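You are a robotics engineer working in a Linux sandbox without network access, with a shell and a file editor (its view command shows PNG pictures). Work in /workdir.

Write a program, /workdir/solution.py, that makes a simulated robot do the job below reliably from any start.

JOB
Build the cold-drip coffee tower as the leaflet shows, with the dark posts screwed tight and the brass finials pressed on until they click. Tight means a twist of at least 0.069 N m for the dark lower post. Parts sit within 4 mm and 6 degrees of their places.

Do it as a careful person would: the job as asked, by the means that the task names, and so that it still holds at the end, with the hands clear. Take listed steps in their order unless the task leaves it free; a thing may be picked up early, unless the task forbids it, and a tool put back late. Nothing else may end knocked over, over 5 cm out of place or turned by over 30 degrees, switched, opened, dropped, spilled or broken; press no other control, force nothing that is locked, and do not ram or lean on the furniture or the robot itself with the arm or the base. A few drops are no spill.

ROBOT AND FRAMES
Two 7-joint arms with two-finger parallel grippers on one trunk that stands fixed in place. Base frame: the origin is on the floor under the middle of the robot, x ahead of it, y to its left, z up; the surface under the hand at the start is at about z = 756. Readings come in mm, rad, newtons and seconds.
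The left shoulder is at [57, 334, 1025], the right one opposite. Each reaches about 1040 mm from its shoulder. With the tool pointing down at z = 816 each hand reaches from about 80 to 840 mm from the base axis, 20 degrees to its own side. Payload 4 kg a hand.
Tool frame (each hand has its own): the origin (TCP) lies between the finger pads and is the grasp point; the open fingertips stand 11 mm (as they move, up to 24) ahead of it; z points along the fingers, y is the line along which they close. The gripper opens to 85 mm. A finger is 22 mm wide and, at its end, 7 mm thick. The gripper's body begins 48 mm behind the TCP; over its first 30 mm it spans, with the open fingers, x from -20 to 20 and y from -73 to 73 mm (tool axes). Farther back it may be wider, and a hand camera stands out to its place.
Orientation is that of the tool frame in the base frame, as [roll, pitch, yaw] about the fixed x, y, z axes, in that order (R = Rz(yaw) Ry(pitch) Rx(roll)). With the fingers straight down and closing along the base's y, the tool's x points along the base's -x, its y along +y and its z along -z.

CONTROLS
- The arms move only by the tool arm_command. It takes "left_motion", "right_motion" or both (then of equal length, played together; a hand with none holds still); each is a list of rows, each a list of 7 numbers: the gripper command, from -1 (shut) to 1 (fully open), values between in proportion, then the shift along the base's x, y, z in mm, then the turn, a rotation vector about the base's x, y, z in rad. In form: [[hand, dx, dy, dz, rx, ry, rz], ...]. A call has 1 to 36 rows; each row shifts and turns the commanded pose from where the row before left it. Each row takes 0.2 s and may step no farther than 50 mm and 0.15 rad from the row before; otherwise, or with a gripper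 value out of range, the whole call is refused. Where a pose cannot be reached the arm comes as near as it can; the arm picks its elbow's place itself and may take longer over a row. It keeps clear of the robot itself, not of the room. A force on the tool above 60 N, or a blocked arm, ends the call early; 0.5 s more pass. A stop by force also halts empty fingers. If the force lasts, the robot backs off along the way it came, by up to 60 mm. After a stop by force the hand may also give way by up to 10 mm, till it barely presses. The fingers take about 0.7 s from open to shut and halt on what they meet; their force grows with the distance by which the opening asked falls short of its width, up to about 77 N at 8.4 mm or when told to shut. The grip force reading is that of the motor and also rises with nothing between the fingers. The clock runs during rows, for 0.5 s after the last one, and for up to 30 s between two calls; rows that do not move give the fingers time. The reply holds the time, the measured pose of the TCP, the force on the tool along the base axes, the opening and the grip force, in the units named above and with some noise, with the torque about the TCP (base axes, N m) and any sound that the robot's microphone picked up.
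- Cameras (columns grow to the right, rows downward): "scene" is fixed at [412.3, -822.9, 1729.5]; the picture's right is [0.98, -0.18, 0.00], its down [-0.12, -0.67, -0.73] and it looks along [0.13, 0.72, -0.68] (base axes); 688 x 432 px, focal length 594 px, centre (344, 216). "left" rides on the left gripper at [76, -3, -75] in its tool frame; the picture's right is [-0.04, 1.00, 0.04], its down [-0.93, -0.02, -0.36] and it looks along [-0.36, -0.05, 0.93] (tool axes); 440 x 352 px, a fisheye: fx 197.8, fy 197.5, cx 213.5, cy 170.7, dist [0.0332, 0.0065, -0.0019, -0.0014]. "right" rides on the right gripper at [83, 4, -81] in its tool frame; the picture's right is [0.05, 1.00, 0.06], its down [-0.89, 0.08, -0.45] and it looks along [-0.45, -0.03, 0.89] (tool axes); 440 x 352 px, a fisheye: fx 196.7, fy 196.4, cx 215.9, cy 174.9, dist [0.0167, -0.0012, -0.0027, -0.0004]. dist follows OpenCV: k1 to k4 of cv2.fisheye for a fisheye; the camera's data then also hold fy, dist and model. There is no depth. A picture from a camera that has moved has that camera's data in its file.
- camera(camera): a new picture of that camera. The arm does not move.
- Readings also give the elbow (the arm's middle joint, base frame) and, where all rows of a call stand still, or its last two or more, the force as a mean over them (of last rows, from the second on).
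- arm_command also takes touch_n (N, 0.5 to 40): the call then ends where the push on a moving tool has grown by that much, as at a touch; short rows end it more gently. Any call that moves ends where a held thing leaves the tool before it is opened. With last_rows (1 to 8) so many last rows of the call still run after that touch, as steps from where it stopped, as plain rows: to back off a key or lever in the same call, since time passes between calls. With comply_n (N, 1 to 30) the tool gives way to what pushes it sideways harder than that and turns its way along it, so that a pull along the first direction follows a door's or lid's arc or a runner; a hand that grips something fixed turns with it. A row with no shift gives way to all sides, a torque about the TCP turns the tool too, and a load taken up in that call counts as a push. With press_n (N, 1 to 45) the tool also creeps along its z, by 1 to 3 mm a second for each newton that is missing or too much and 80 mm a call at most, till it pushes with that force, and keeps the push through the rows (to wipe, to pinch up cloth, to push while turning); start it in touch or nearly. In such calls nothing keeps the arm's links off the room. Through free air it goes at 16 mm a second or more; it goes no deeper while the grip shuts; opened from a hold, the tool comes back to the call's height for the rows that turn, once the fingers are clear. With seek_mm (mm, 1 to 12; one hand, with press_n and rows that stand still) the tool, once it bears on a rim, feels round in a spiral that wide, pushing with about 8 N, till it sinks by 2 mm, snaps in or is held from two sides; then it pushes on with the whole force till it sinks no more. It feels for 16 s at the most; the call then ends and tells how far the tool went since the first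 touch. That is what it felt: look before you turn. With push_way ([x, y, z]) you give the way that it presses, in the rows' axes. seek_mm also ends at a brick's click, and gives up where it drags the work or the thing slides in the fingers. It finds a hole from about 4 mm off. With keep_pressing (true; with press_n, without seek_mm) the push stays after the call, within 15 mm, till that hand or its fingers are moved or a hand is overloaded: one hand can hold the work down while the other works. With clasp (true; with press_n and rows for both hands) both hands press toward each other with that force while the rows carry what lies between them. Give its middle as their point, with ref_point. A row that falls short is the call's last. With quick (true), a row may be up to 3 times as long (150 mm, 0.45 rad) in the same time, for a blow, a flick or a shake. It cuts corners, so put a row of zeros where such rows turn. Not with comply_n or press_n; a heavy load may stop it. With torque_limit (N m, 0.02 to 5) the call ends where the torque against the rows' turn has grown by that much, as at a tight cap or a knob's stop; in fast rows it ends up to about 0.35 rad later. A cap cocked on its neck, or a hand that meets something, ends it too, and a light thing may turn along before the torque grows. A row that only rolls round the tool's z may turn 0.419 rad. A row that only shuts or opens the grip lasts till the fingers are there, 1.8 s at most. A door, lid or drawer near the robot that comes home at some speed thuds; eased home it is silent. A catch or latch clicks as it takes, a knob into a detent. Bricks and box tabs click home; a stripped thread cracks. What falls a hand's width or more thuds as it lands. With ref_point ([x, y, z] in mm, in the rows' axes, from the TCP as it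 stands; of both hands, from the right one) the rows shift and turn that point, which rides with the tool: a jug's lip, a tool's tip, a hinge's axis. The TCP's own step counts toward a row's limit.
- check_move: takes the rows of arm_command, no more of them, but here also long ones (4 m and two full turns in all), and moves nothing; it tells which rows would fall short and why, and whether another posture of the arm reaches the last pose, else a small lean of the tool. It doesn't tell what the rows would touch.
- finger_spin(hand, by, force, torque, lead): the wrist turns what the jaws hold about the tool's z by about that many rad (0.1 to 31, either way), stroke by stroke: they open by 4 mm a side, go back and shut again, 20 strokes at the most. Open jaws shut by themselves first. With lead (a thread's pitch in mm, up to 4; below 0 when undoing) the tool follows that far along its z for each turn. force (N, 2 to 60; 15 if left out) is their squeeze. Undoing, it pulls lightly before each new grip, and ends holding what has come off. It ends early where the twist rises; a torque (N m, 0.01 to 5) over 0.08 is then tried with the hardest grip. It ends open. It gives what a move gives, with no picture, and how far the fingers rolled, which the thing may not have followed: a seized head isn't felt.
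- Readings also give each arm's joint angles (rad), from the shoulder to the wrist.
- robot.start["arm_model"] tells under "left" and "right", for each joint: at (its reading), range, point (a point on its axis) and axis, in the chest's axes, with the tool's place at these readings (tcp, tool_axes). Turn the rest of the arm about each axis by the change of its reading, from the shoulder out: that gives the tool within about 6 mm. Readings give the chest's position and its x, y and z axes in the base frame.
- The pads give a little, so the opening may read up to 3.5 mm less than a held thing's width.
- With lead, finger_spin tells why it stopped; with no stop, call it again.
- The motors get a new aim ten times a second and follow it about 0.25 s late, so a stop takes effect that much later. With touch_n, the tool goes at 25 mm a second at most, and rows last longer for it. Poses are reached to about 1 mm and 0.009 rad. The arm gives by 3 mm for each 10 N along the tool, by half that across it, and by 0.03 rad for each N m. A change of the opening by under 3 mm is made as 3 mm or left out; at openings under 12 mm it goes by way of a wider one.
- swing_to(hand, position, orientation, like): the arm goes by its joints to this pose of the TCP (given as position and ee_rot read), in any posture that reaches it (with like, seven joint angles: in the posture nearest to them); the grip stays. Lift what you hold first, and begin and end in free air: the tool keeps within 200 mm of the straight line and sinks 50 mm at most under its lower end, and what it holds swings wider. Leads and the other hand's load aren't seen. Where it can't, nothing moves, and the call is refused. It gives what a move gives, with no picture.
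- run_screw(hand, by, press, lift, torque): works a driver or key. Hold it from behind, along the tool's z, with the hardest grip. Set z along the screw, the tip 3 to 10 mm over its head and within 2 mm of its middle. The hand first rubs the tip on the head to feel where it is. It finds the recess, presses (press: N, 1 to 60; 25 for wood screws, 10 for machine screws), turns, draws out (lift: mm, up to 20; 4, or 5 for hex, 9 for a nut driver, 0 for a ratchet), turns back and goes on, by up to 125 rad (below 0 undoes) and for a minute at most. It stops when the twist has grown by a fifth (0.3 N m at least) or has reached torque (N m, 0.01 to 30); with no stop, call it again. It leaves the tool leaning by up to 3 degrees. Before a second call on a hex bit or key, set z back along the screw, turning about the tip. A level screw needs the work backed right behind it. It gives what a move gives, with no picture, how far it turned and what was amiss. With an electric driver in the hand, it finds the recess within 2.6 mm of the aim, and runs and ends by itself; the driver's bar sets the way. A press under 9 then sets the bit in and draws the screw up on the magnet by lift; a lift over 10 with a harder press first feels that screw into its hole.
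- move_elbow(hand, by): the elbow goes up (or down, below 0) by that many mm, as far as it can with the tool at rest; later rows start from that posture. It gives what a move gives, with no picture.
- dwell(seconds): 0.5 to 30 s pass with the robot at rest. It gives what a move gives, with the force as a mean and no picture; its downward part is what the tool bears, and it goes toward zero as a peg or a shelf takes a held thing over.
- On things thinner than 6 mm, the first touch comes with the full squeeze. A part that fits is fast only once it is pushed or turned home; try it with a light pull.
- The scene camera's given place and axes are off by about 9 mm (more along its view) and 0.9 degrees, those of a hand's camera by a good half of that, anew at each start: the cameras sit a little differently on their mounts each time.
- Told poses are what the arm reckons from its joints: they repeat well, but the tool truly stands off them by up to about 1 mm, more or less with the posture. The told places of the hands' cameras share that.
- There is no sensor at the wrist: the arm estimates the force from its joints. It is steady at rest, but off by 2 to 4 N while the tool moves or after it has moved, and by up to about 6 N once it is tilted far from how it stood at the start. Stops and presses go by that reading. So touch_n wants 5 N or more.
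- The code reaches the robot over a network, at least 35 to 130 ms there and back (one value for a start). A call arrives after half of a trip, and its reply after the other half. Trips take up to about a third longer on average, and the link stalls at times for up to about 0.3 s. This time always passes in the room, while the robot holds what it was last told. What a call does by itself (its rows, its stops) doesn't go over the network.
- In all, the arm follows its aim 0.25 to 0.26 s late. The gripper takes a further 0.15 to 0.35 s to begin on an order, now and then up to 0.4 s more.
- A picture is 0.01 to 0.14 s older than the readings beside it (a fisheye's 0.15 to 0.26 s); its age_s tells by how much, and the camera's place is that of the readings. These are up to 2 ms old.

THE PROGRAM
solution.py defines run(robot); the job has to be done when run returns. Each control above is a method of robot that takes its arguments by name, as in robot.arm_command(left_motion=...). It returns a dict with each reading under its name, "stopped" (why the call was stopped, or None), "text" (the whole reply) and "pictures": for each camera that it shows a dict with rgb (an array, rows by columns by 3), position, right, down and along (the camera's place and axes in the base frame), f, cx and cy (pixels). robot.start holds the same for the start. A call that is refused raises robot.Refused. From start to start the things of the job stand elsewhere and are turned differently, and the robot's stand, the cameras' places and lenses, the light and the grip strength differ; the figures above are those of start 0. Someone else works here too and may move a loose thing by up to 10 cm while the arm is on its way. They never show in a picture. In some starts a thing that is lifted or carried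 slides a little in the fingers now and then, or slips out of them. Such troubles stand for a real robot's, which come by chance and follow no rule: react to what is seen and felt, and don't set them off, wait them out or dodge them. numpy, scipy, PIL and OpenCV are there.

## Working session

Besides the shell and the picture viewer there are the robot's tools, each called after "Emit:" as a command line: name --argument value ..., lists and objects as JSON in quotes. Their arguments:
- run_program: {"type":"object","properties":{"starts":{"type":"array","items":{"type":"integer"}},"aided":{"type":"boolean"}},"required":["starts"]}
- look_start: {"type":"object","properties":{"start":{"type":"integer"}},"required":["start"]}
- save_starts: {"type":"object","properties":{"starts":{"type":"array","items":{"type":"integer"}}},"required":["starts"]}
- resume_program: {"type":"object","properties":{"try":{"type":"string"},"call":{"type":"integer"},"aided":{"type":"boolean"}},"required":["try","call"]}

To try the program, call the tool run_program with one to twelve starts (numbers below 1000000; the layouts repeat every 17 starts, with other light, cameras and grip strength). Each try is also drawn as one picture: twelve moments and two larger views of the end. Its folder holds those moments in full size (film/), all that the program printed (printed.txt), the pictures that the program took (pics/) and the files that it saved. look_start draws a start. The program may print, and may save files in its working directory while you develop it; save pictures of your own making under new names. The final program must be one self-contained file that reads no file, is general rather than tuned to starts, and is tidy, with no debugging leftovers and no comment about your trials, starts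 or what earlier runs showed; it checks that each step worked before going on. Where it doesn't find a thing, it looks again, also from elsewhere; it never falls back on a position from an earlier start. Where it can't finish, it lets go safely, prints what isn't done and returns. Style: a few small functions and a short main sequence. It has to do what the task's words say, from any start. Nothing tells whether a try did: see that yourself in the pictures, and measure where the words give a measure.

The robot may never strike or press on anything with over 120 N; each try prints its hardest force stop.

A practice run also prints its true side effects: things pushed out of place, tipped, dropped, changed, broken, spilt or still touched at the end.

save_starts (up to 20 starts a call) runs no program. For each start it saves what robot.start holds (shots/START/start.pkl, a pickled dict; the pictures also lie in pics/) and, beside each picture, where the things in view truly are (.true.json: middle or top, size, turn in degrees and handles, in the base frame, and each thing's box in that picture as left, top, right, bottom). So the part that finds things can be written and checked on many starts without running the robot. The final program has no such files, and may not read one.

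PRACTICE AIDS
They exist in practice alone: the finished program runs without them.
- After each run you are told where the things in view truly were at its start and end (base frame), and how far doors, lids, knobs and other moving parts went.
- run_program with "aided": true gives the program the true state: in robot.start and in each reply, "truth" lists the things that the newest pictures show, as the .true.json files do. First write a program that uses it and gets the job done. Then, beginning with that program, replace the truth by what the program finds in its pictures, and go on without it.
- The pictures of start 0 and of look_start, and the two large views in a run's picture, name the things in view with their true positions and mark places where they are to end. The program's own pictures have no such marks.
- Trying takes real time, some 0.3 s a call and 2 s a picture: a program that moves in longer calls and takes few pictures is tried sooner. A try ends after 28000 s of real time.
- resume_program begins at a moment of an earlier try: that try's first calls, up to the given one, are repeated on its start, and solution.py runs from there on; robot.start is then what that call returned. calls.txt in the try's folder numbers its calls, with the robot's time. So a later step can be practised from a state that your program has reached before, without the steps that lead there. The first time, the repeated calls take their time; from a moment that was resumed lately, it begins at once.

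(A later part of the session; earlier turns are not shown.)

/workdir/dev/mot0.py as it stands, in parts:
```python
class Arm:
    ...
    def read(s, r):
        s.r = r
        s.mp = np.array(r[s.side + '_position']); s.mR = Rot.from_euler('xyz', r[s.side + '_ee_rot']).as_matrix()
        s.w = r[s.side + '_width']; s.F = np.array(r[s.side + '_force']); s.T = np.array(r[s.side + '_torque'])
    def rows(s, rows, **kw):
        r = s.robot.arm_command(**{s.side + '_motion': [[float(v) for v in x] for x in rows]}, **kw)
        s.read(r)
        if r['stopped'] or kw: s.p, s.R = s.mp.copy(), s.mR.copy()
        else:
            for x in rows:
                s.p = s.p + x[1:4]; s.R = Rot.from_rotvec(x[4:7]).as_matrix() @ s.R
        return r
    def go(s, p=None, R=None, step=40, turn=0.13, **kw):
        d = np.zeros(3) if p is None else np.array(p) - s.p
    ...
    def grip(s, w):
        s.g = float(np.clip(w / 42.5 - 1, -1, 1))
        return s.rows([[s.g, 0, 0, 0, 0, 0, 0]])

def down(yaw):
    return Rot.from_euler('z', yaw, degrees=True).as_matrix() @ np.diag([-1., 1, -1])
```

View /workdir/dev/a.png

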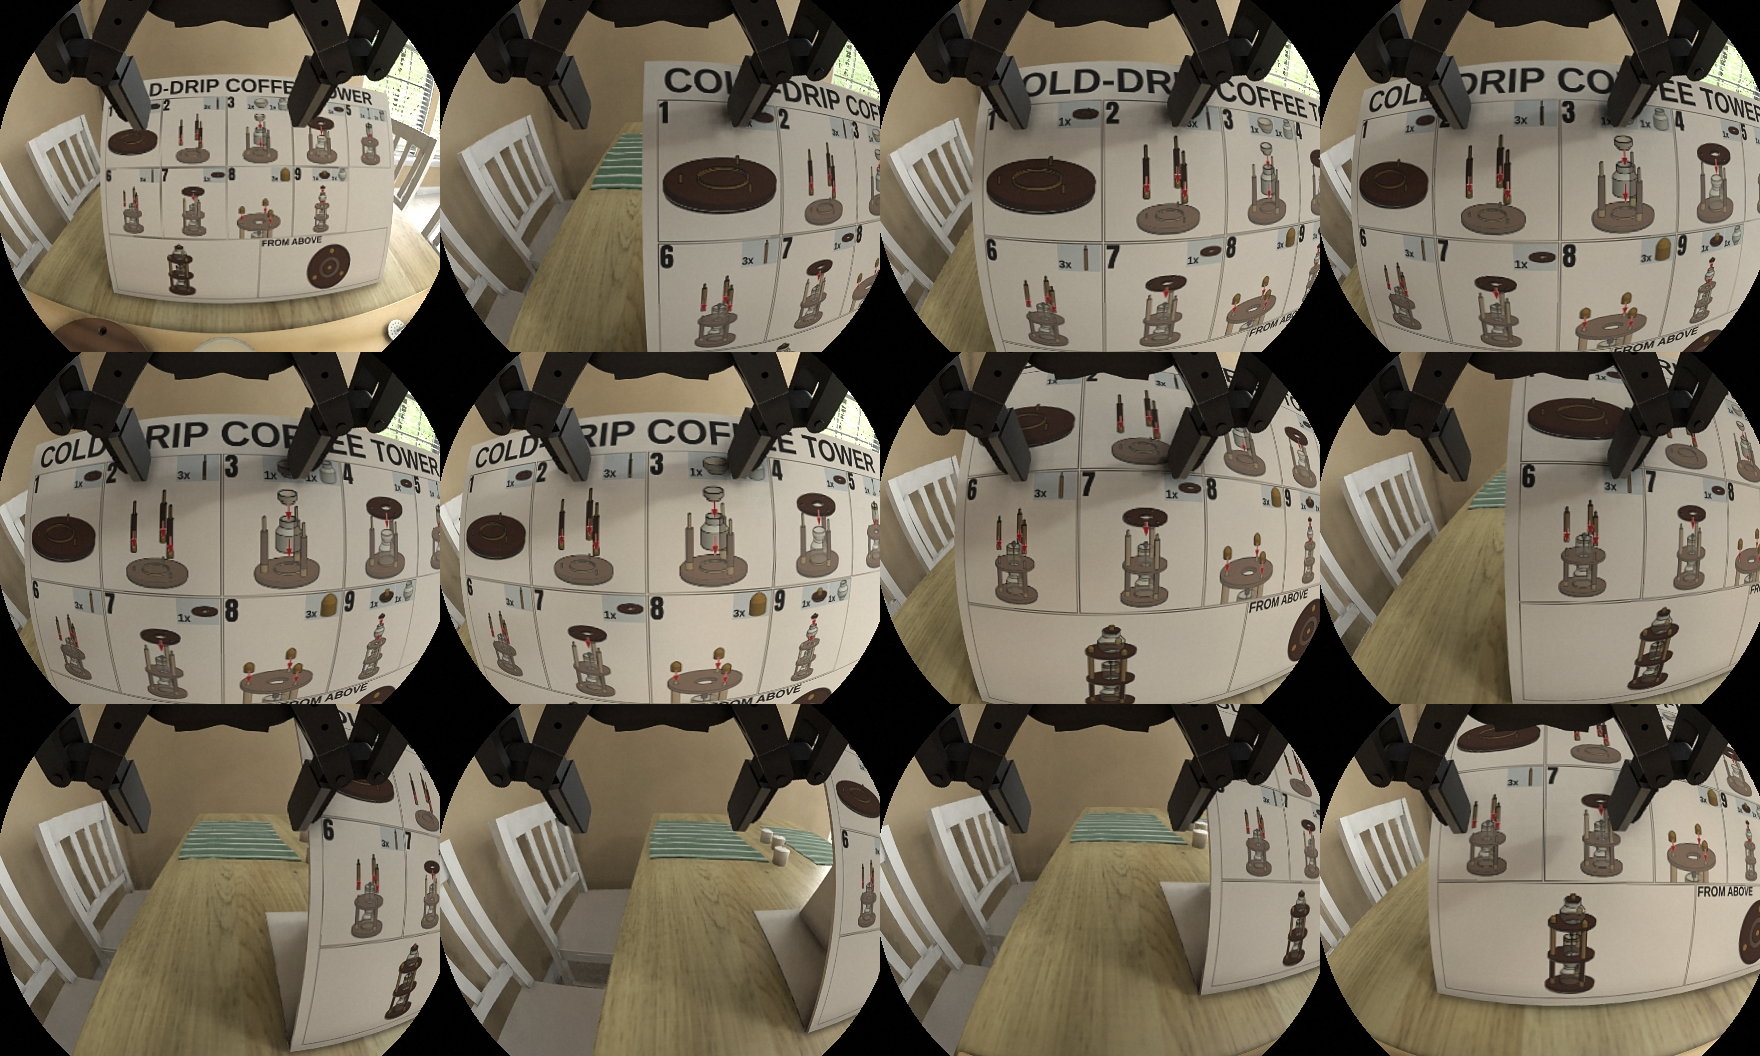

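```bash
cd /workdir && python3 - <<'EOF'
s=open('dev/mot0.py').read()
s=s.replace("""        return r
    def go""","""            if np.linalg.norm(s.p - s.mp) > 3: print('SHORT', s.mp - s.p, r['text'].split('chest axes')[-1]); s.p, s.R = s.mp.copy(), s.mR.copy()
        return r
    def go""")
s+='''
def lookR(arm, robot, along, up=(0, 0, 1)):
    p = robot.start['pictures'][arm.side]
    R0 = Rot.from_euler('xyz', robot.start[arm.side + '_ee_rot']).as_matrix()
    Ct = R0.T @ np.array([p['right'], p['down'], p['along']]).T
    ct = R0.T @ (p['position'] - robot.start[arm.side + '_position'])
    a = np.array(along, float); a /= np.linalg.norm(a)
    d = np.array(up, float); d -= a * (d @ a); d /= np.linalg.norm(d)
    U, _, Vt = np.linalg.svd(np.array([np.cross(d, a), d, a]).T @ Ct.T)
    return U @ Vt, U @ Vt @ ct
'''
open('dev/mot0.py','w').write(s)
EOF
cat dev/lib0.py dev/mot0.py > solution.py; cat >> solution.py <<'EOF'

def run(robot):
    L, Rr = Arm(robot, 'left'), Arm(robot, 'right')
    O = np.array([948, 465, 1015.]); u = np.array([.208, -.978, 0]); v = np.array([-.509, -.108, -.854]); n = -np.cross(u, v)
    pics = []
    def look(A, tgt, along, d, up=(0,0,1), via=None):
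        along = np.array(along, float); along /= np.linalg.norm(along)
        R, c = lookR(A, robot, along, up)
        p = np.array(tgt) - d * along - c
        if via:
            A.go([A.p[0], A.p[1], via]); A.go([p[0], p[1], via], R)
        r = A.go(p, R)
        pics.append(robot.camera(camera=A.side)['pictures'][A.side])
    Rr.go([600, -50, 1100])
    al = [.95, .25, -.2]
    for a, b, d in [(375, 75, 145), (295, 85, 140), (295, 160, 140), (310, 230, 180)]:
        look(Rr, O + a * u + b * v, al, d)
    Rr.go([700, 0, 1080])
    look(Rr, [761, -85, 790], [.3, 0, -1], 190, via=1080)
    look(Rr, [545, -120, 850], [1, 0, -.5], 190, via=1100)
    Rr.go([400, -400, 1100], down(0))
    look(L, [593, 133, 790], [.3, 0, -1], 160, via=1080)
    look(L, [709, 203, 815], [1, 0, -.9], 175, via=1000)
    look(L, [646, 499, 815], [1, 0, -.8], 175, via=1000)
    look(L, [645, 338, 790], [.3, 0, -1], 160, via=1000)
    look(L, [459, 419, 790], [1, 0, -.8], 190, via=1000)
    look(L, [467, 268, 810], [1, 0, -.8], 175, via=1000)
    L.go([400, 400, 1100], down(0))
    pickle.dump(pics, open('leaf.pkl', 'wb'))
    print(robot.check_move(left_motion=[[1, 600, 0, 0, 0, 0, 0]]))
    print(robot.check_move(left_motion=[[1, 60, 0, 0, 0, 0, 0]]))
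EOF
```

```text
(no output)
```

Emit:
run_program --starts '[0]' --aided true

```text
start 0: the program ran to its end; ended at 64 s after 46 calls; force stops 0; side effects: none; picture: runs/004_start0/film.png
truly, at the start (base frame, mm): tower base middle [593.0, 133.0, 786.0], turned -78.0 degrees; pale upper post middle [604.0, -50.0, 835.0], turned -129.0 degrees; pale upper post middle [626.0, -118.0, 835.0], turned 119.0 degrees; pale upper post middle [631.0, -172.0, 835.0], turned -73.0 degrees; round shelf middle [645.0, 338.0, 785.0], turned -78.0 degrees; round shelf middle [459.0, 419.0, 785.0], turned 155.0 degrees; small glass carafe middle [467.0, 268.0, 809.0], turned -78.0 degrees; china funnel middle [761.0, -85.0, 781.0], turned -117.0 degrees; glass brew chamber middle [709.0, 203.0, 810.0], turned -100.0 degrees; lift-out filter middle [770.0, -18.0, 817.0], turned 135.0 degrees; glass water globe middle [646.0, 499.0, 815.0], turned -78.0 degrees; globe lid middle [670.0, -66.0, 783.0], turned -101.0 degrees; dark lower post middle [543.0, -53.0, 843.0], turned 112.0 degrees; brass finial middle [829.0, -139.0, 780.0], turned 96.0 degrees; dark lower post middle [535.0, -127.0, 843.0], turned 48.0 degrees; brass finial middle [685.0, -143.0, 780.0], turned -178.0 degrees
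truly, at the end (base frame, mm): tower base middle [593.0, 133.0, 786.0], turned -78.0 degrees; pale upper post middle [604.0, -50.0, 835.0], turned -129.0 degrees; pale upper post middle [626.0, -118.0, 835.0], turned 119.0 degrees; pale upper post middle [631.0, -172.0, 835.0], turned -73.0 degrees; round shelf middle [645.0, 338.0, 785.0], turned -78.0 degrees; round shelf middle [459.0, 419.0, 785.0], turned 155.0 degrees; small glass carafe middle [467.0, 268.0, 809.0], turned -78.0 degrees; china funnel middle [761.0, -85.0, 781.0], turned -117.0 degrees; glass brew chamber middle [709.0, 203.0, 810.0], turned -100.0 degrees; lift-out filter middle [770.0, -18.0, 817.0], turned 135.0 degrees; glass water globe middle [646.0, 499.0, 815.0], turned -78.0 degrees; globe lid middle [670.0, -66.0, 783.0], turned -101.0 degrees; dark lower post middle [543.0, -53.0, 843.0], turned 112.0 degrees; brass finial middle [829.0, -139.0, 780.0], turned 96.0 degrees; dark lower post middle [535.0, -127.0, 843.0], turned 48.0 degrees; brass finial middle [685.0, -143.0, 780.0], turned -178.0 degrees
'yaw': -178.0, 'tilt': 0, 'foot_top_z': [768.0, 793.0]}], 'pictures': {}}
{'stopped': None, 'text': 'every row is in reach', 'every row is in reach': '', 'truth': [{'name': 'tower base', 'centre': [593.0, 133.0, 786.0], 'size': [179.0, 179.0, 36.0], 'yaw': -78.0, 'tilt': 0, 'foot_top_z': [768.0, 804.0]}, {'name': 'pale upper post', 'centre': [604.0, -50.0, 835.0], 'size': [18.0, 18.0, 134.0], 'yaw': -129.0, 'tilt': 0, 'foot_top_z': [768.0, 902.0]}, {'name': 'pale upper post', 'centre': [626.0, -118.0, 835.0], 'size': [18.0, 18.0, 134.0], 'yaw': 119.0, 'tilt': 0, 'foot_top_z': [768.0, 902.0]}, {'name': 'pale upper post', 'centre': [631.0, -172.0, 835.0], 'size': [18.0, 18.0, 134.0],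 'yaw': -73.0, 'tilt': 0, 'foot_top_z': [768.0, 902.0]}, {'name': 'round shelf', 'centre': [645.0, 338.0, 785.0], 'size': [163.0, 163.0, 10.0], 'yaw': -78.0, 'tilt': 0, 'foot_top_z': [780.0, 790.0]}, {'name': 'round shelf', 'centre': [459.0, 419.0, 785.0], 'size': [163.0, 163.0, 10.0], 'yaw': 155.0, 'tilt': 0, 'foot_top_z': [780.0, 790.0]}, {'name': 'small glass carafe', 'centre': [467.0, 268.0, 809.0], 'size': [72.0, 72.0, 82.0], 'yaw': -78.0, 'tilt': 0, 'foot_top_z': [768.0, 849.0]}, {'name': 'china funnel', 'centre': [761.0, -85.0, 781.0], 'size': [54.0, 54.0, 26.0], 'yaw': -117.0, 'tilt': 0, 'foot_top_z': [768.0, 794.0]}, {'name': 'glass brew chamber', 'centre': [709.0, 203.0, 810.0], 'size': [58.0, 58.0, 84.0], 'yaw': -100.0, 'tilt': 0, 'foot_top_z': [768.0, 852.0]}, {'name': 'lift-out filter', 'centre': [770.0, -18.0, 817.0], 'size': [34.0, 34.0, 97.0], 'yaw': 135.0, 'tilt': 0, 'foot_top_z': [768.0, 865.0]}, {'name': 'glass water globe', 'centre': [646.0, 499.0, 815.0], 'size': [85.0, 85.0, 94.0], 'yaw': -78.0, 'tilt': 0, 'foot_top_z': [768.0, 862.0]}, {'name': 'globe lid', 'centre': [670.0, -66.0, 783.0], 'size': [56.0, 56.0, 30.0], 'yaw': -101.0, 'tilt': 0, 'foot_top_z': [768.0, 798.0]}, {'name': 'dark lower post', 'centre': [543.0, -53.0, 843.0], 'size': [18.0, 18.0, 151.0], 'yaw': 112.0, 'tilt': 0, 'foot_top_z': [768.0, 919.0]}, {'name': 'brass finial', 'centre': [829.0, -139.0, 780.0], 'size': [21.0, 21.0, 25.0], 'yaw': 96.0, 'tilt': 0, 'foot_top_z': [768.0, 793.0]}, {'name': 'dark lower post', 'centre': [535.0, -127.0, 843.0], 'size': [18.0, 18.0, 151.0], 'yaw': 48.0, 'tilt': 0, 'foot_top_z': [768.0, 919.0]}, {'name': 'brass finial', 'centre': [685.0, -143.0, 780.0], 'size': [21.0, 21.0, 25.0], 'yaw': -178.0, 'tilt': 0, 'foot_top_z': [768.0, 793.0]}], 'pictures':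 {}}
```

```bash
cd /workdir; cut -c1-700 runs/004_start0/printed.txt; python3 -c "
import pickle,cv2,numpy as np
P=pickle.load(open('runs/004_start0/leaf.pkl','rb'))
ims=[p['rgb'][::-1,::-1,::-1] for p in P]
z=[cv2.resize(i[76:276,120:340],None,fx=4,fy=4,interpolation=cv2.INTER_CUBIC) for i in ims]
cv2.imwrite('dev/a.png',np.vstack([np.hstack(z[i:i+2]) for i in (0,2)]))
z=[cv2.resize(i[56:306,95:355],None,fx=3,fy=3,interpolation=cv2.INTER_CUBIC) for i in ims]
cv2.imwrite('dev/b.png',np.vstack([np.hstack(z[i:i+2]) for i in (4,6)]))
cv2.imwrite('dev/c.png',np.vstack([np.hstack(z[i:i+2]) for i in (8,10)]))
"
```

```text
SHORT [-101.85196686  -35.75440516   28.4720973 ] : [[1.0, 0.0, 0.0], [0.0, 1.0, 0.0], [0.0, 0.0, 1.0]]
SHORT [ -78.66013621 -105.46129183   34.10960663] : [[1.0, 0.0, 0.0], [0.0, 1.0, 0.0], [0.0, 0.0, 1.0]]
SHORT [-4.98513621 -8.66129183  8.45960663] : [[1.0, 0.0, 0.0], [0.0, 1.0, 0.0], [0.0, 0.0, 1.0]]
SHORT [-31.24447835  37.19515711  -0.9       ] : [[1.0, 0.0, 0.0], [0.0, 1.0, 0.0], [0.0, 0.0, 1.0]]
SHORT [-30.44447835  34.59515711 190.23462314] : [[1.0, 0.0, 0.0], [0.0, 1.0, 0.0], [0.0, 0.0, 1.0]]
SHORT [ -2.2  -0.6 -23. ] : [[1.0, 0.0, 0.0], [0.0, 1.0, 0.0], [0.0, 0.0, 1.0]]
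{'stopped': None, 'text': 'left hand would fall short: row 1 (row 1: joint 1, 6 at its end (1 is at the shoulder); short by 338.0 mm and 0.0 rad; no clear posture reaches the last pose from here)', 'left hand would fall short': 'row 1 (row 1: joint 1, 6 at its end (1 is at the shoulder); short by 338.0 mm and 0.0 rad; no clear posture reaches the last pose from here)', 'truth': [{'name': 'tower base', 'centre': [593.0, 133.0, 786.0], 'size': [179.0, 179.0, 36.0], 'yaw': -78.0, 'tilt': 0, 'foot_top_z': [768.0, 804.0]}, {'name': 'pale upper post', 'centre': [604.0, -50.0, 835.0], 'size': [18.0, 18.0, 134.0], 'yaw': -129.0, 'tilt': 0, 'foot_top_z': [768.0, 902.0]}, {'name': 'pale upper post', '
{'stopped': None, 'text': 'every row is in reach', 'every row is in reach': '', 'truth': [{'name': 'tower base', 'centre': [593.0, 133.0, 786.0], 'size': [179.0, 179.0, 36.0], 'yaw': -78.0, 'tilt': 0, 'foot_top_z': [768.0, 804.0]}, {'name': 'pale upper post', 'centre': [604.0, -50.0, 835.0], 'size': [18.0, 18.0, 134.0], 'yaw': -129.0, 'tilt': 0, 'foot_top_z': [768.0, 902.0]}, {'name': 'pale upper post', 'centre': [626.0, -118.0, 835.0], 'size': [18.0, 18.0, 134.0], 'yaw': 119.0, 'tilt': 0, 'foot_top_z': [768.0, 902.0]}, {'name': 'pale upper post', 'centre': [631.0, -172.0, 835.0], 'size': [18.0, 18.0, 134.0], 'yaw': -73.0, 'tilt': 0, 'foot_top_z': [768.0, 902.0]}, {'name': 'round shelf', 'ce
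```

View /workdir/dev/a.png

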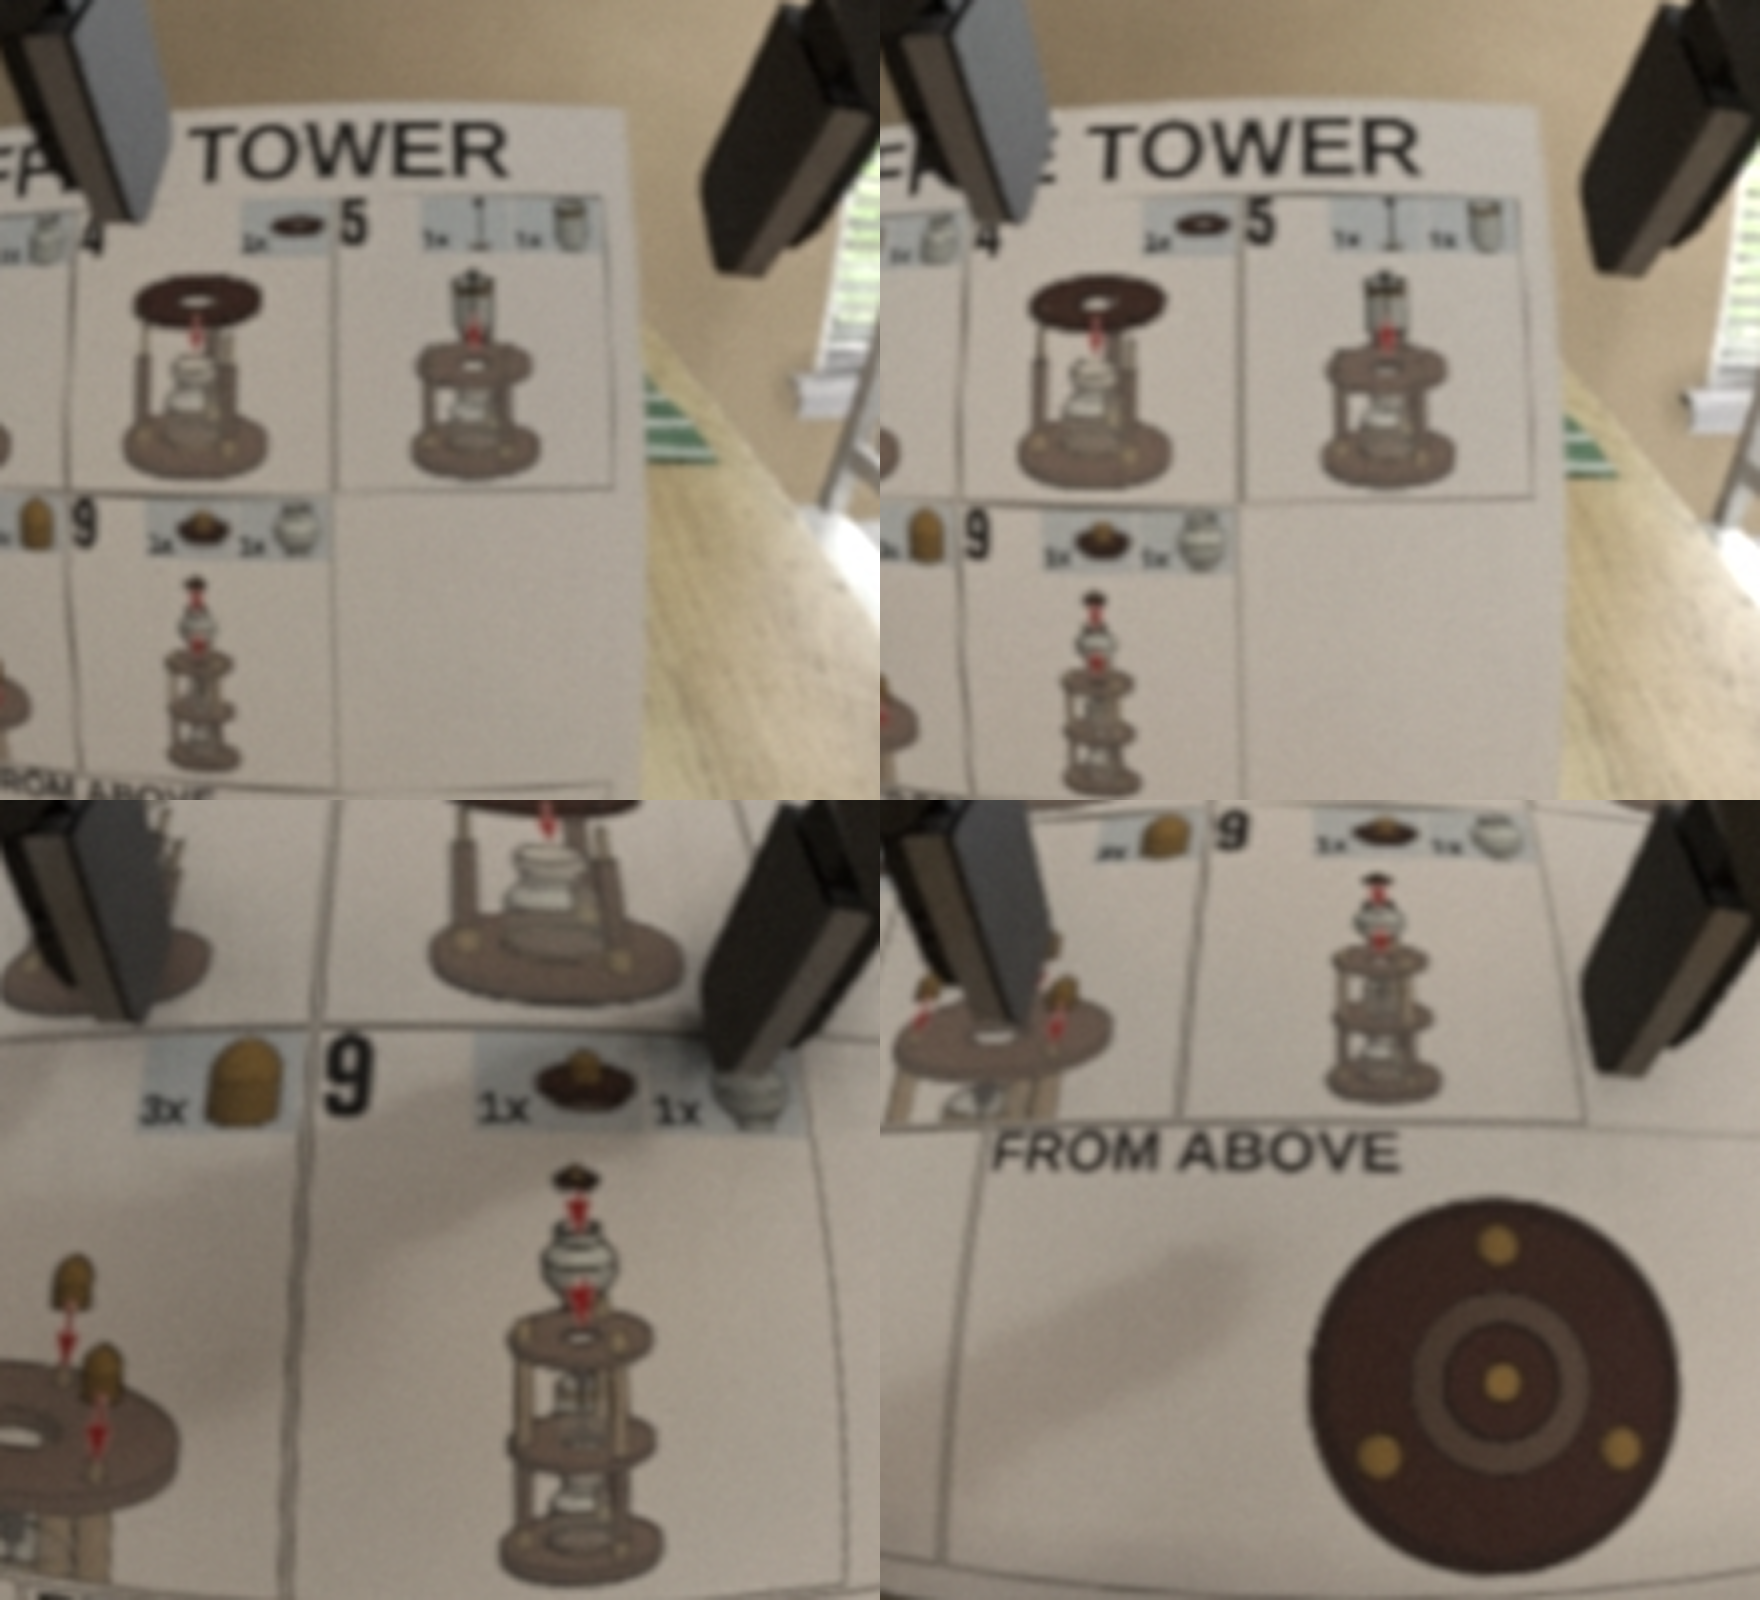

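View /workdir/dev/b.png

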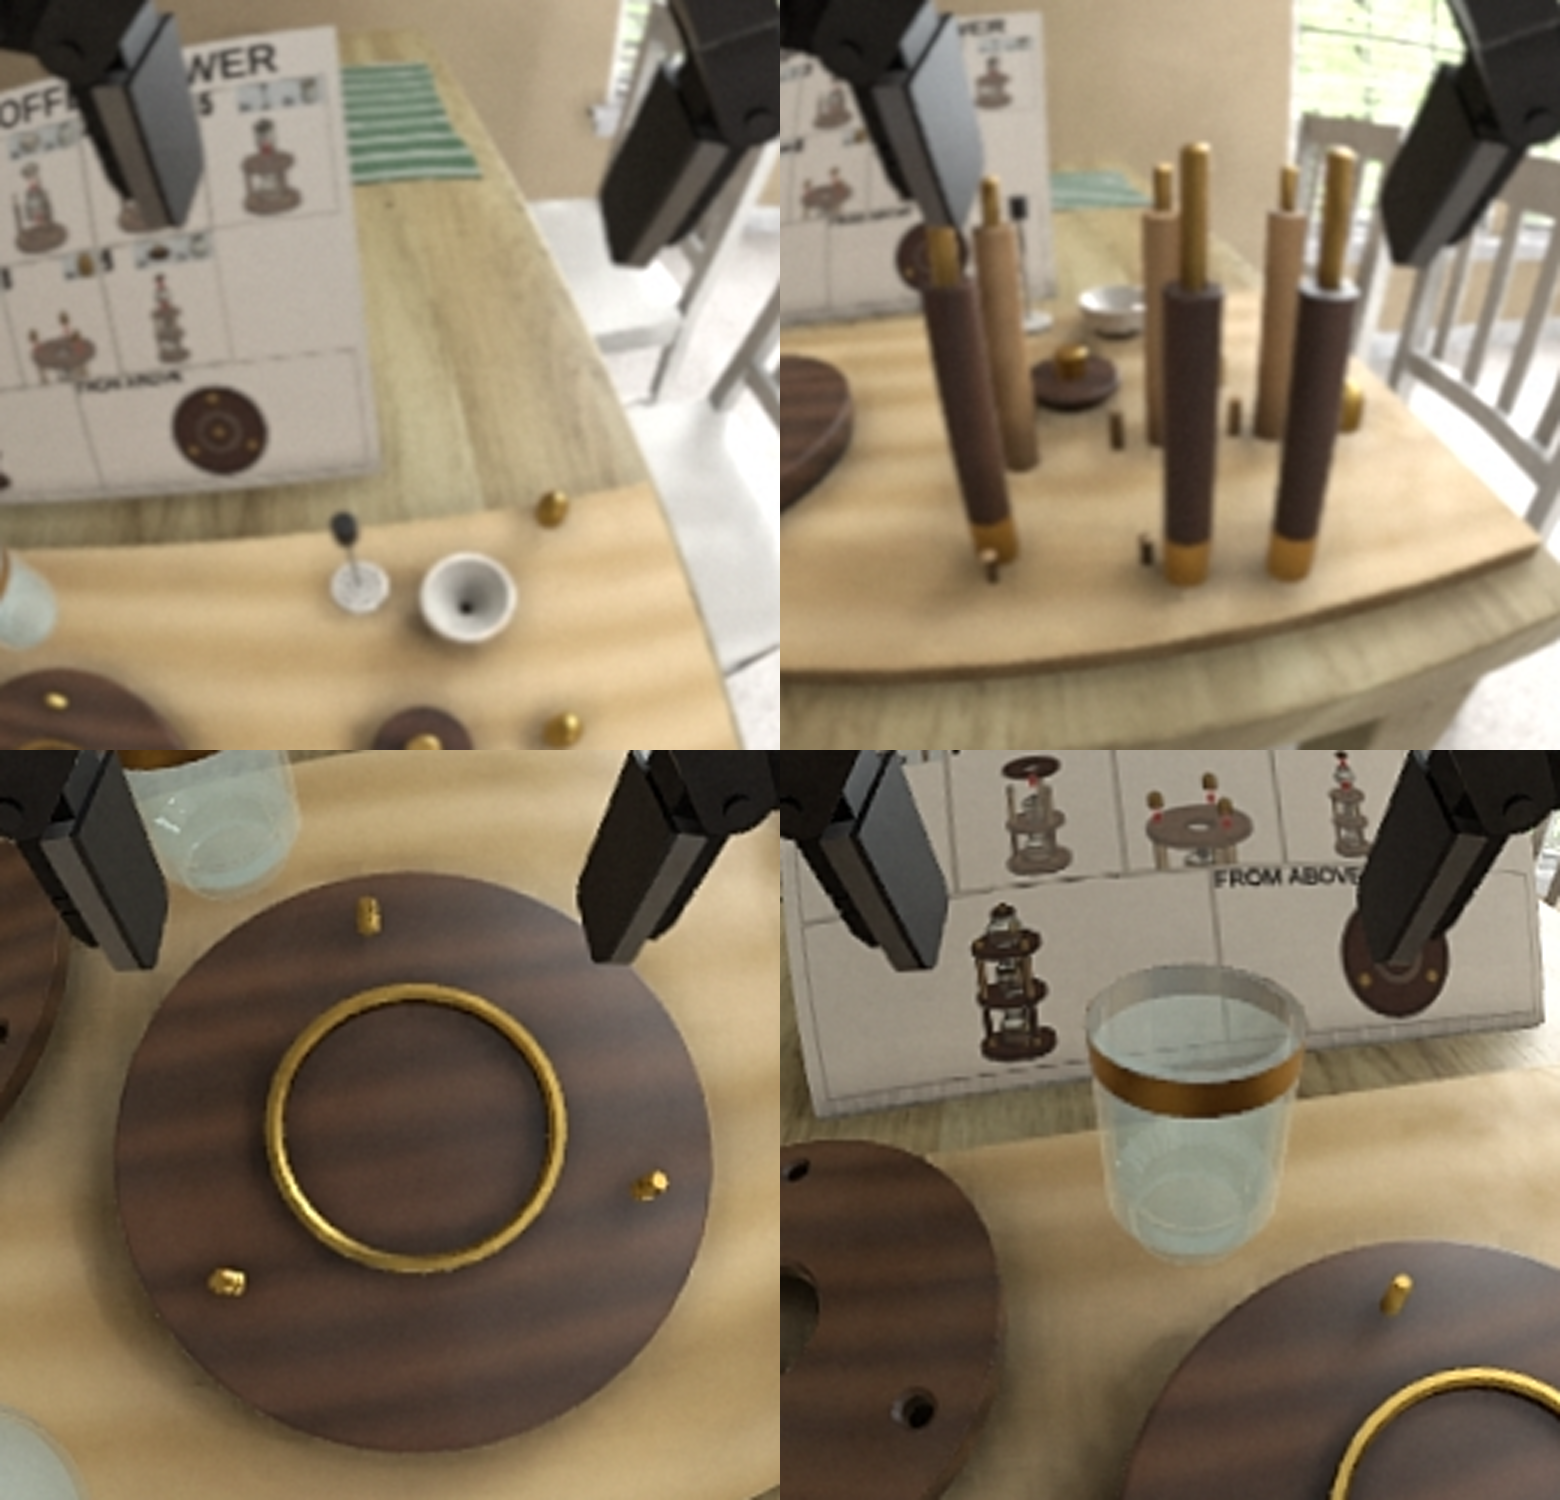

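View /workdir/dev/c.png

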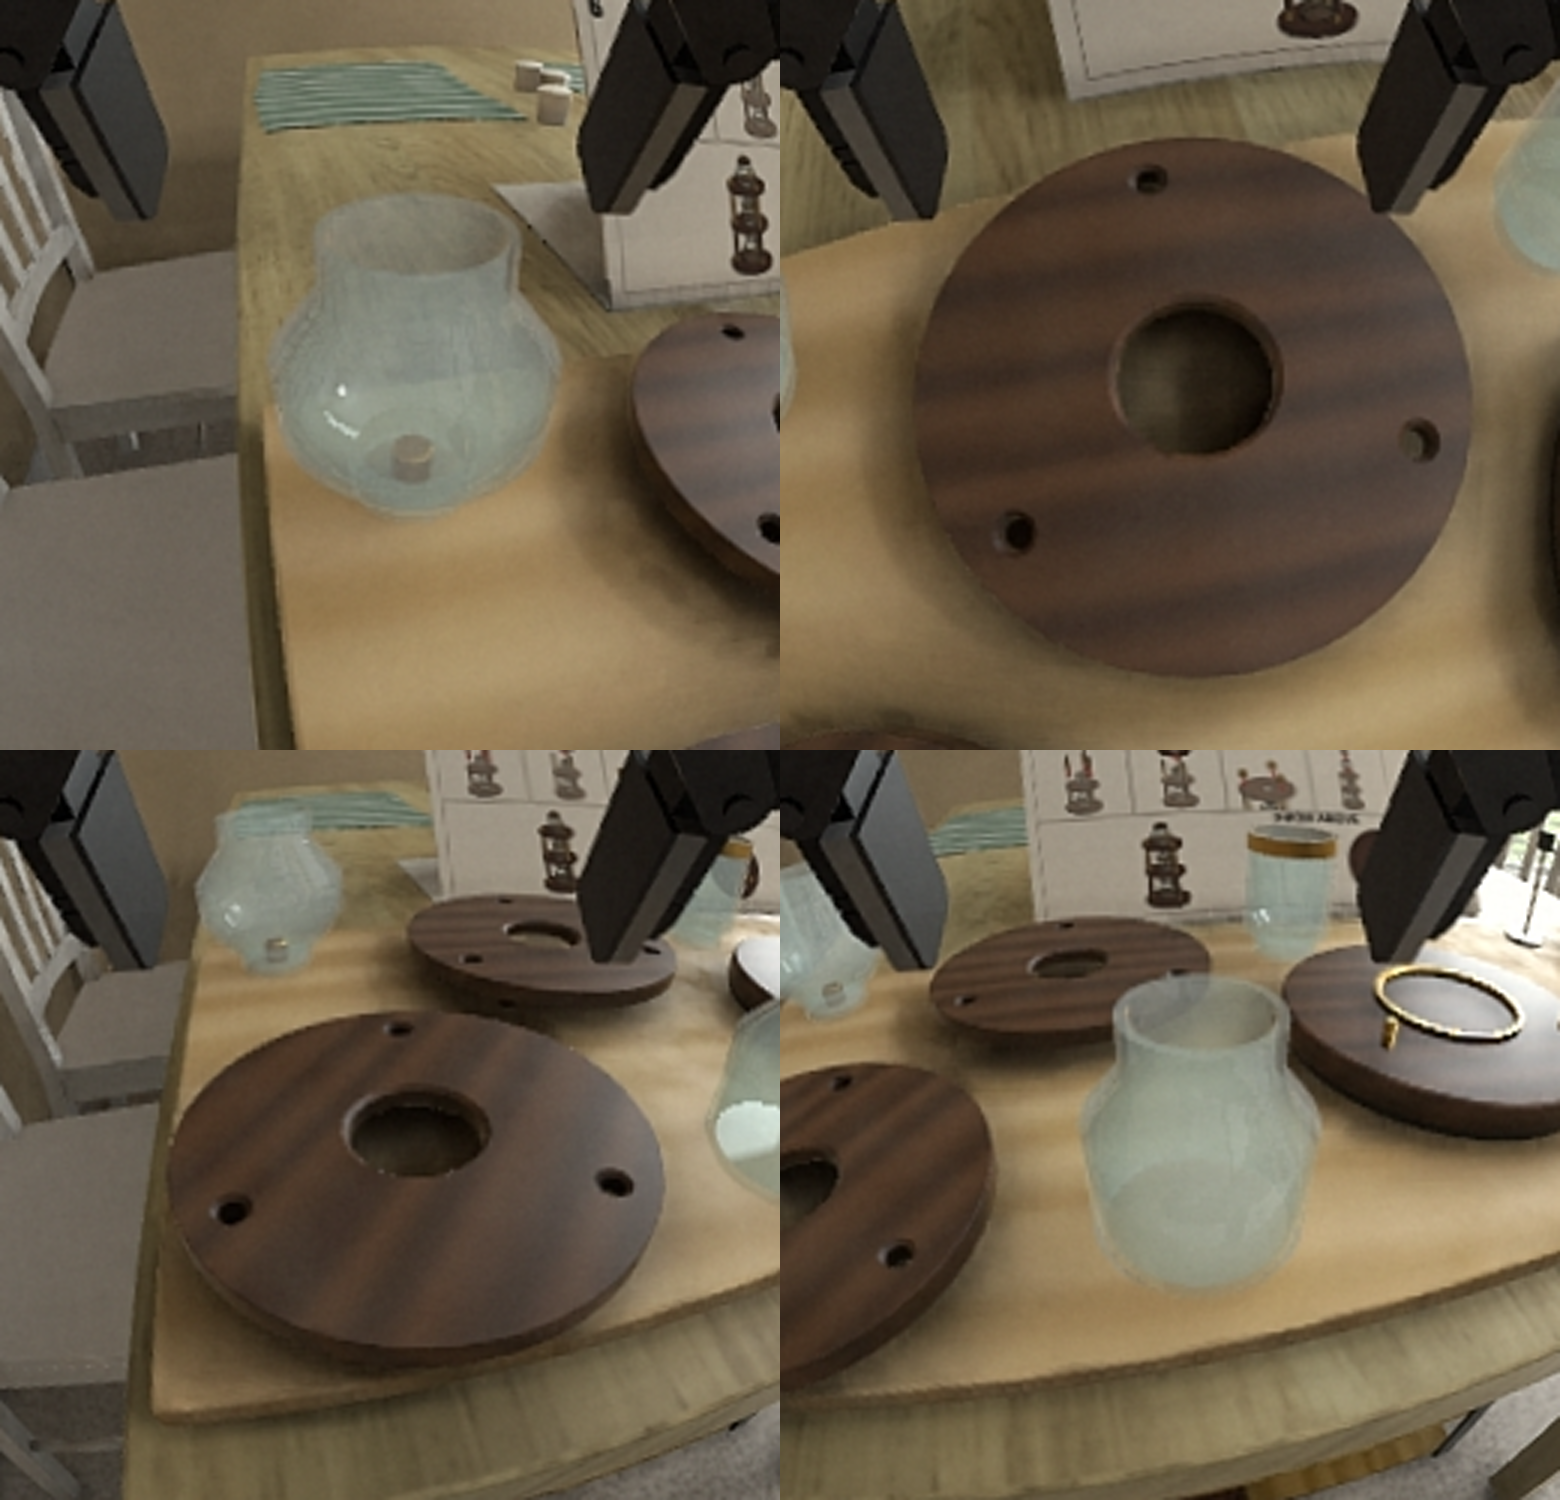

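```bash
cd /workdir
cat dev/lib0.py dev/mot0.py > solution.py; cat >> solution.py <<'EOF'

def pose(yaw, tilt):
    return down(yaw) @ Rot.from_euler('y', tilt, degrees=True).as_matrix()

def run(robot):
    L, Rr = Arm(robot, 'left'), Arm(robot, 'right')
    pics = []
    def snap(A, tag=''):
        robot.dwell(seconds=0.5)
        r = robot.camera(camera=A.side)
        p = r['pictures'][A.side]; p['side'] = A.side; p['tag'] = tag
        p['r'] = {k: v for k, v in robot.dwell(seconds=0.5).items() if k not in ('pictures', 'text')}
        pics.append(p)
    Rr.go([400, -450, 1100])
    for A, sg in ((L, 1), (Rr, -1)):
        for x, y, z, yaw, t in [(520, 200, 1030, 0, 0), (560, 100, 1000, 0, -25), (520, 50, 1000, 90, 0), (520, 150, 1000, 170, 0), (600, 150, 1000, 180, 35), (500, 150, 1000, 260, 0), (450, 300, 1000, 180, -15), (480, 300, 1020, 90, 25)]:
            A.go([x, y * sg + 50, z], pose(yaw, t))
            print(A.mp - A.p, Rot.from_matrix(A.mR @ A.R.T).as_rotvec().round(4), A.r[A.side + '_joint angles'])
            snap(A, 'cal')
        A.go([400, 450 * sg, 1100], down(90))
    Rr.go([500, -100, 1030], down(0))
    for w in (85, 50, 20, 0):
        Rr.grip(w)
        R, c = lookR(L, robot, [0, -1, -.15])
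        L.go(np.array([500, 100, 1130]) - c, R)
        snap(L, 'hand')
        if w == 85:
            Rr.go(R=down(90)); snap(L, 'hand')
            Rr.go(R=down(180)); snap(L, 'hand')
            Rr.go(R=down(270)); snap(L, 'hand')
        snap(Rr, 'own')
    print(robot.camera(camera='scene').keys())
    pickle.dump(pics, open('pics.pkl', 'wb'))
EOF
```

```text
(no output)
```

Emit:
run_program --starts '[0]' --aided true

```text
start 0: the program ran to its end; ended at 137 s after 113 calls; force stops 0; side effects: none; picture: runs/005_start0/film.png
truly, at the start (base frame, mm): tower base middle [593.0, 133.0, 786.0], turned -78.0 degrees; pale upper post middle [604.0, -50.0, 835.0], turned -129.0 degrees; pale upper post middle [626.0, -118.0, 835.0], turned 119.0 degrees; pale upper post middle [631.0, -172.0, 835.0], turned -73.0 degrees; round shelf middle [645.0, 338.0, 785.0], turned -78.0 degrees; round shelf middle [459.0, 419.0, 785.0], turned 155.0 degrees; small glass carafe middle [467.0, 268.0, 809.0], turned -78.0 degrees; china funnel middle [761.0, -85.0, 781.0], turned -117.0 degrees; glass brew chamber middle [709.0, 203.0, 810.0], turned -100.0 degrees; lift-out filter middle [770.0, -18.0, 817.0], turned 135.0 degrees; glass water globe middle [646.0, 499.0, 815.0], turned -78.0 degrees; globe lid middle [670.0, -66.0, 783.0], turned -101.0 degrees; dark lower post middle [543.0, -53.0, 843.0], turned 112.0 degrees; brass finial middle [829.0, -139.0, 780.0], turned 96.0 degrees; dark lower post middle [535.0, -127.0, 843.0], turned 48.0 degrees; brass finial middle [685.0, -143.0, 780.0], turned -178.0 degrees
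truly, at the end (base frame, mm): tower base middle [593.0, 133.0, 786.0], turned -78.0 degrees; pale upper post middle [604.0, -50.0, 835.0], turned -129.0 degrees; pale upper post middle [626.0, -118.0, 835.0], turned 119.0 degrees; pale upper post middle [631.0, -172.0, 835.0], turned -73.0 degrees; round shelf middle [645.0, 338.0, 785.0], turned -78.0 degrees; round shelf middle [459.0, 419.0, 785.0], turned 155.0 degrees; small glass carafe middle [467.0, 268.0, 809.0], turned -78.0 degrees; china funnel middle [761.0, -85.0, 781.0], turned -117.0 degrees; glass brew chamber middle [709.0, 203.0, 810.0], turned -100.0 degrees; lift-out filter middle [770.0, -18.0, 817.0], turned 135.0 degrees; glass water globe middle [646.0, 499.0, 815.0], turned -78.0 degrees; globe lid middle [670.0, -66.0, 783.0], turned -101.0 degrees; dark lower post middle [543.0, -53.0, 843.0], turned 112.0 degrees; brass finial middle [829.0, -139.0, 780.0], turned 96.0 degrees; dark lower post middle [535.0, -127.0, 843.0], turned 48.0 degrees; brass finial middle [685.0, -143.0, 780.0], turned -178.0 degrees
[ 0.1  0.1 -0.4] [ 0.0016 -0.     -0.0016] [-0.45, 0.627, -1.119, 1.391, 0.56, 1.466, 2.494]
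[0.4 0.1 0.3] [-0.0005  0.0023  0.0003] [-0.222, 0.501, -0.993, 1.702, 0.864, 0.944, 2.047]
[-0.1  0.8  0. ] [-0.003   0.0006  0.0018] [0.08, 0.616, -0.689, 1.29, 0.382, 1.365, 0.815]
[-1.1  0.9  1.1] [ 0.0009 -0.0042  0.0015] [0.052, 0.459, -0.344, 1.44, 0.161, 1.265, -0.237]
[-0.1  1.  -0.3] [0.0003 0.0019 0.0002] [0.253, 0.302, -0.108, 1.855, 0.536, 0.461, -0.768]
[-5.68434189e-13  5.00000000e-01 -2.00000000e-01] [ 0.0031  0.0001 -0.0013] [0.328, 0.394, 0.065, 1.513, -0.023, 1.234, -1.656]
[0.6 0.2 0. ] [-0.0015  0.0022 -0.0026] [-0.152, 0.442, -0.161, 1.484, 0.066, 1.485, -0.012]
[ 0.4  0.5 -0.7] [-0.0067  0.0032  0.0003] [-0.738, 0.443, -0.574, 1.555, -0.204, 1.306, 1.831]
[ 0.1 -2.2 -0.2] [ 0.0004 -0.     -0.0006] [-0.19, 0.675, -1.087, 1.293, 0.59, 1.506, 2.309]
[ 0.8 -1.   0.4] [ 0.0014  0.0033 -0.0009] [0.084, 0.602, -0.927, 1.529, 0.927, 1.086, 1.89]
SHORT [  7.6 -11.9  -0.3] : [[1.0, 0.0, 0.0], [0.0, 1.0, 0.0], [0.0, 0.0, 1.0]]
[0. 0. 0.] [0. 0. 0.] [0.138, 1.306, -2.056, 1.175, 1.555, 2.053, 3.061]
SHORT [ 6.20000000e+00  8.75000000e+01 -1.13686838e-13] : [[1.0, 0.0, 0.0], [0.0, 1.0, 0.0], [0.0, 0.0, 1.0]]
[0. 0. 0.] [0. 0. 0.] [0.133, 1.306, -2.058, 1.183, 1.552, 2.051, 3.056]
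SHORT [-73.8  87.6   0. ] : [[1.0, 0.0, 0.0], [0.0, 1.0, 0.0], [0.0, 0.0, 1.0]]
[0. 0. 0.] [0. 0. 0.] [0.133, 1.306, -2.058, 1.182, 1.55, 2.051, 3.065]
[-0.7  0.7 -0.7] [-0.0006  0.0078 -0.0033] [-0.131, 0.819, -1.295, 1.34, 0.773, 1.536, 0.309]
[-0.7  0.7 -0.2] [ 0.0054 -0.0018 -0.0024] [-0.417, 0.649, -1.028, 1.45, 0.401, 1.562, -0.623]
[ 0.1  1.7 -0.9] [-0.0007 -0.0033 -0.0017] [0.124, 0.485, -0.534, 1.478, 0.588, 1.534, -2.323]
SHORT [-1.31665252 12.34339114 -2.72540786] : [[1.0, 0.0, 0.0], [0.0, 1.0, 0.0], [0.0, 0.0, 1.0]]
SHORT [-1.91665252 11.04339114 -2.42540786] : [[1.0, 0.0, 0.0], [0.0, 1.0, 0.0], [0.0, 0.0, 1.0]]
SHORT [-3.31665252  9.24339114 -2.32540786] : [[1.0, 0.0, 0.0], [0.0, 1.0, 0.0], [0.0, 0.0, 1.0]]
SHORT [-4.41665252  8.54339114 -2.42540786] : [[1.0, 0.0, 0.0], [0.0, 1.0, 0.0], [0.0, 0.0, 1.0]]
dict_keys(['stopped', 'text', 'taken', 'truth', 'pictures'])
```

```bash
cd /workdir; python3 -c "
import pickle,cv2,numpy as np
P=pickle.load(open('runs/005_start0/pics.pkl','rb'))
for p in P[:8]: print(p['r']['left_position'],p['r']['left_ee_rot'],p['r']['left_force'],p['age_s'])
ims=[p['rgb'][::-1,::-1,::-1] for p in P]
cv2.imwrite('dev/a.png',np.vstack([np.hstack([ims[j] for j in r]) for r in ((0,2,3,4),(7,8,9,14))]))
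print([p['tag'] for p in P])
cv2.imwrite('dev/b.png',np.vstack([np.hstack([ims[j] for j in r]) for r in ((16,17,18,19),(20,21,25,26))]))
"
```

```text
[519.9, 250.3, 1029.7] [3.142, 0.002, 3.14] [-1.0, -0.5, -0.6] 0.197
[560.2, 150.1, 1000.3] [3.141, 0.436, 3.141] [0.0, 0.7, -0.4] 0.2
[520.0, 100.9, 1000.1] [-3.141, -0.003, -1.573] [-0.8, -0.9, -0.9] 0.182
[519.1, 200.8, 1000.8] [-3.138, -0.004, -0.176] [-0.9, -1.5, -0.7] 0.189
[599.8, 200.9, 999.7] [-3.14, -0.611, -0.002] [-0.5, -0.7, -1.1] 0.187
[500.1, 200.5, 999.9] [-3.141, -0.003, 1.393] [0.2, -1.0, 0.2] 0.204
[450.7, 350.1, 1000.1] [-3.142, 0.262, -0.002] [-1.0, -2.0, 0.2] 0.213
[480.4, 350.6, 1019.3] [3.137, -0.442, -1.566] [-1.0, -1.5, -0.1] 0.185
['cal', 'cal', 'cal', 'cal', 'cal', 'cal', 'cal', 'cal', 'cal', 'cal', 'cal', 'cal', 'cal', 'cal', 'cal', 'cal', 'hand', 'hand', 'hand', 'hand', 'own', 'hand', 'own', 'hand', 'own', 'hand', 'own']
```

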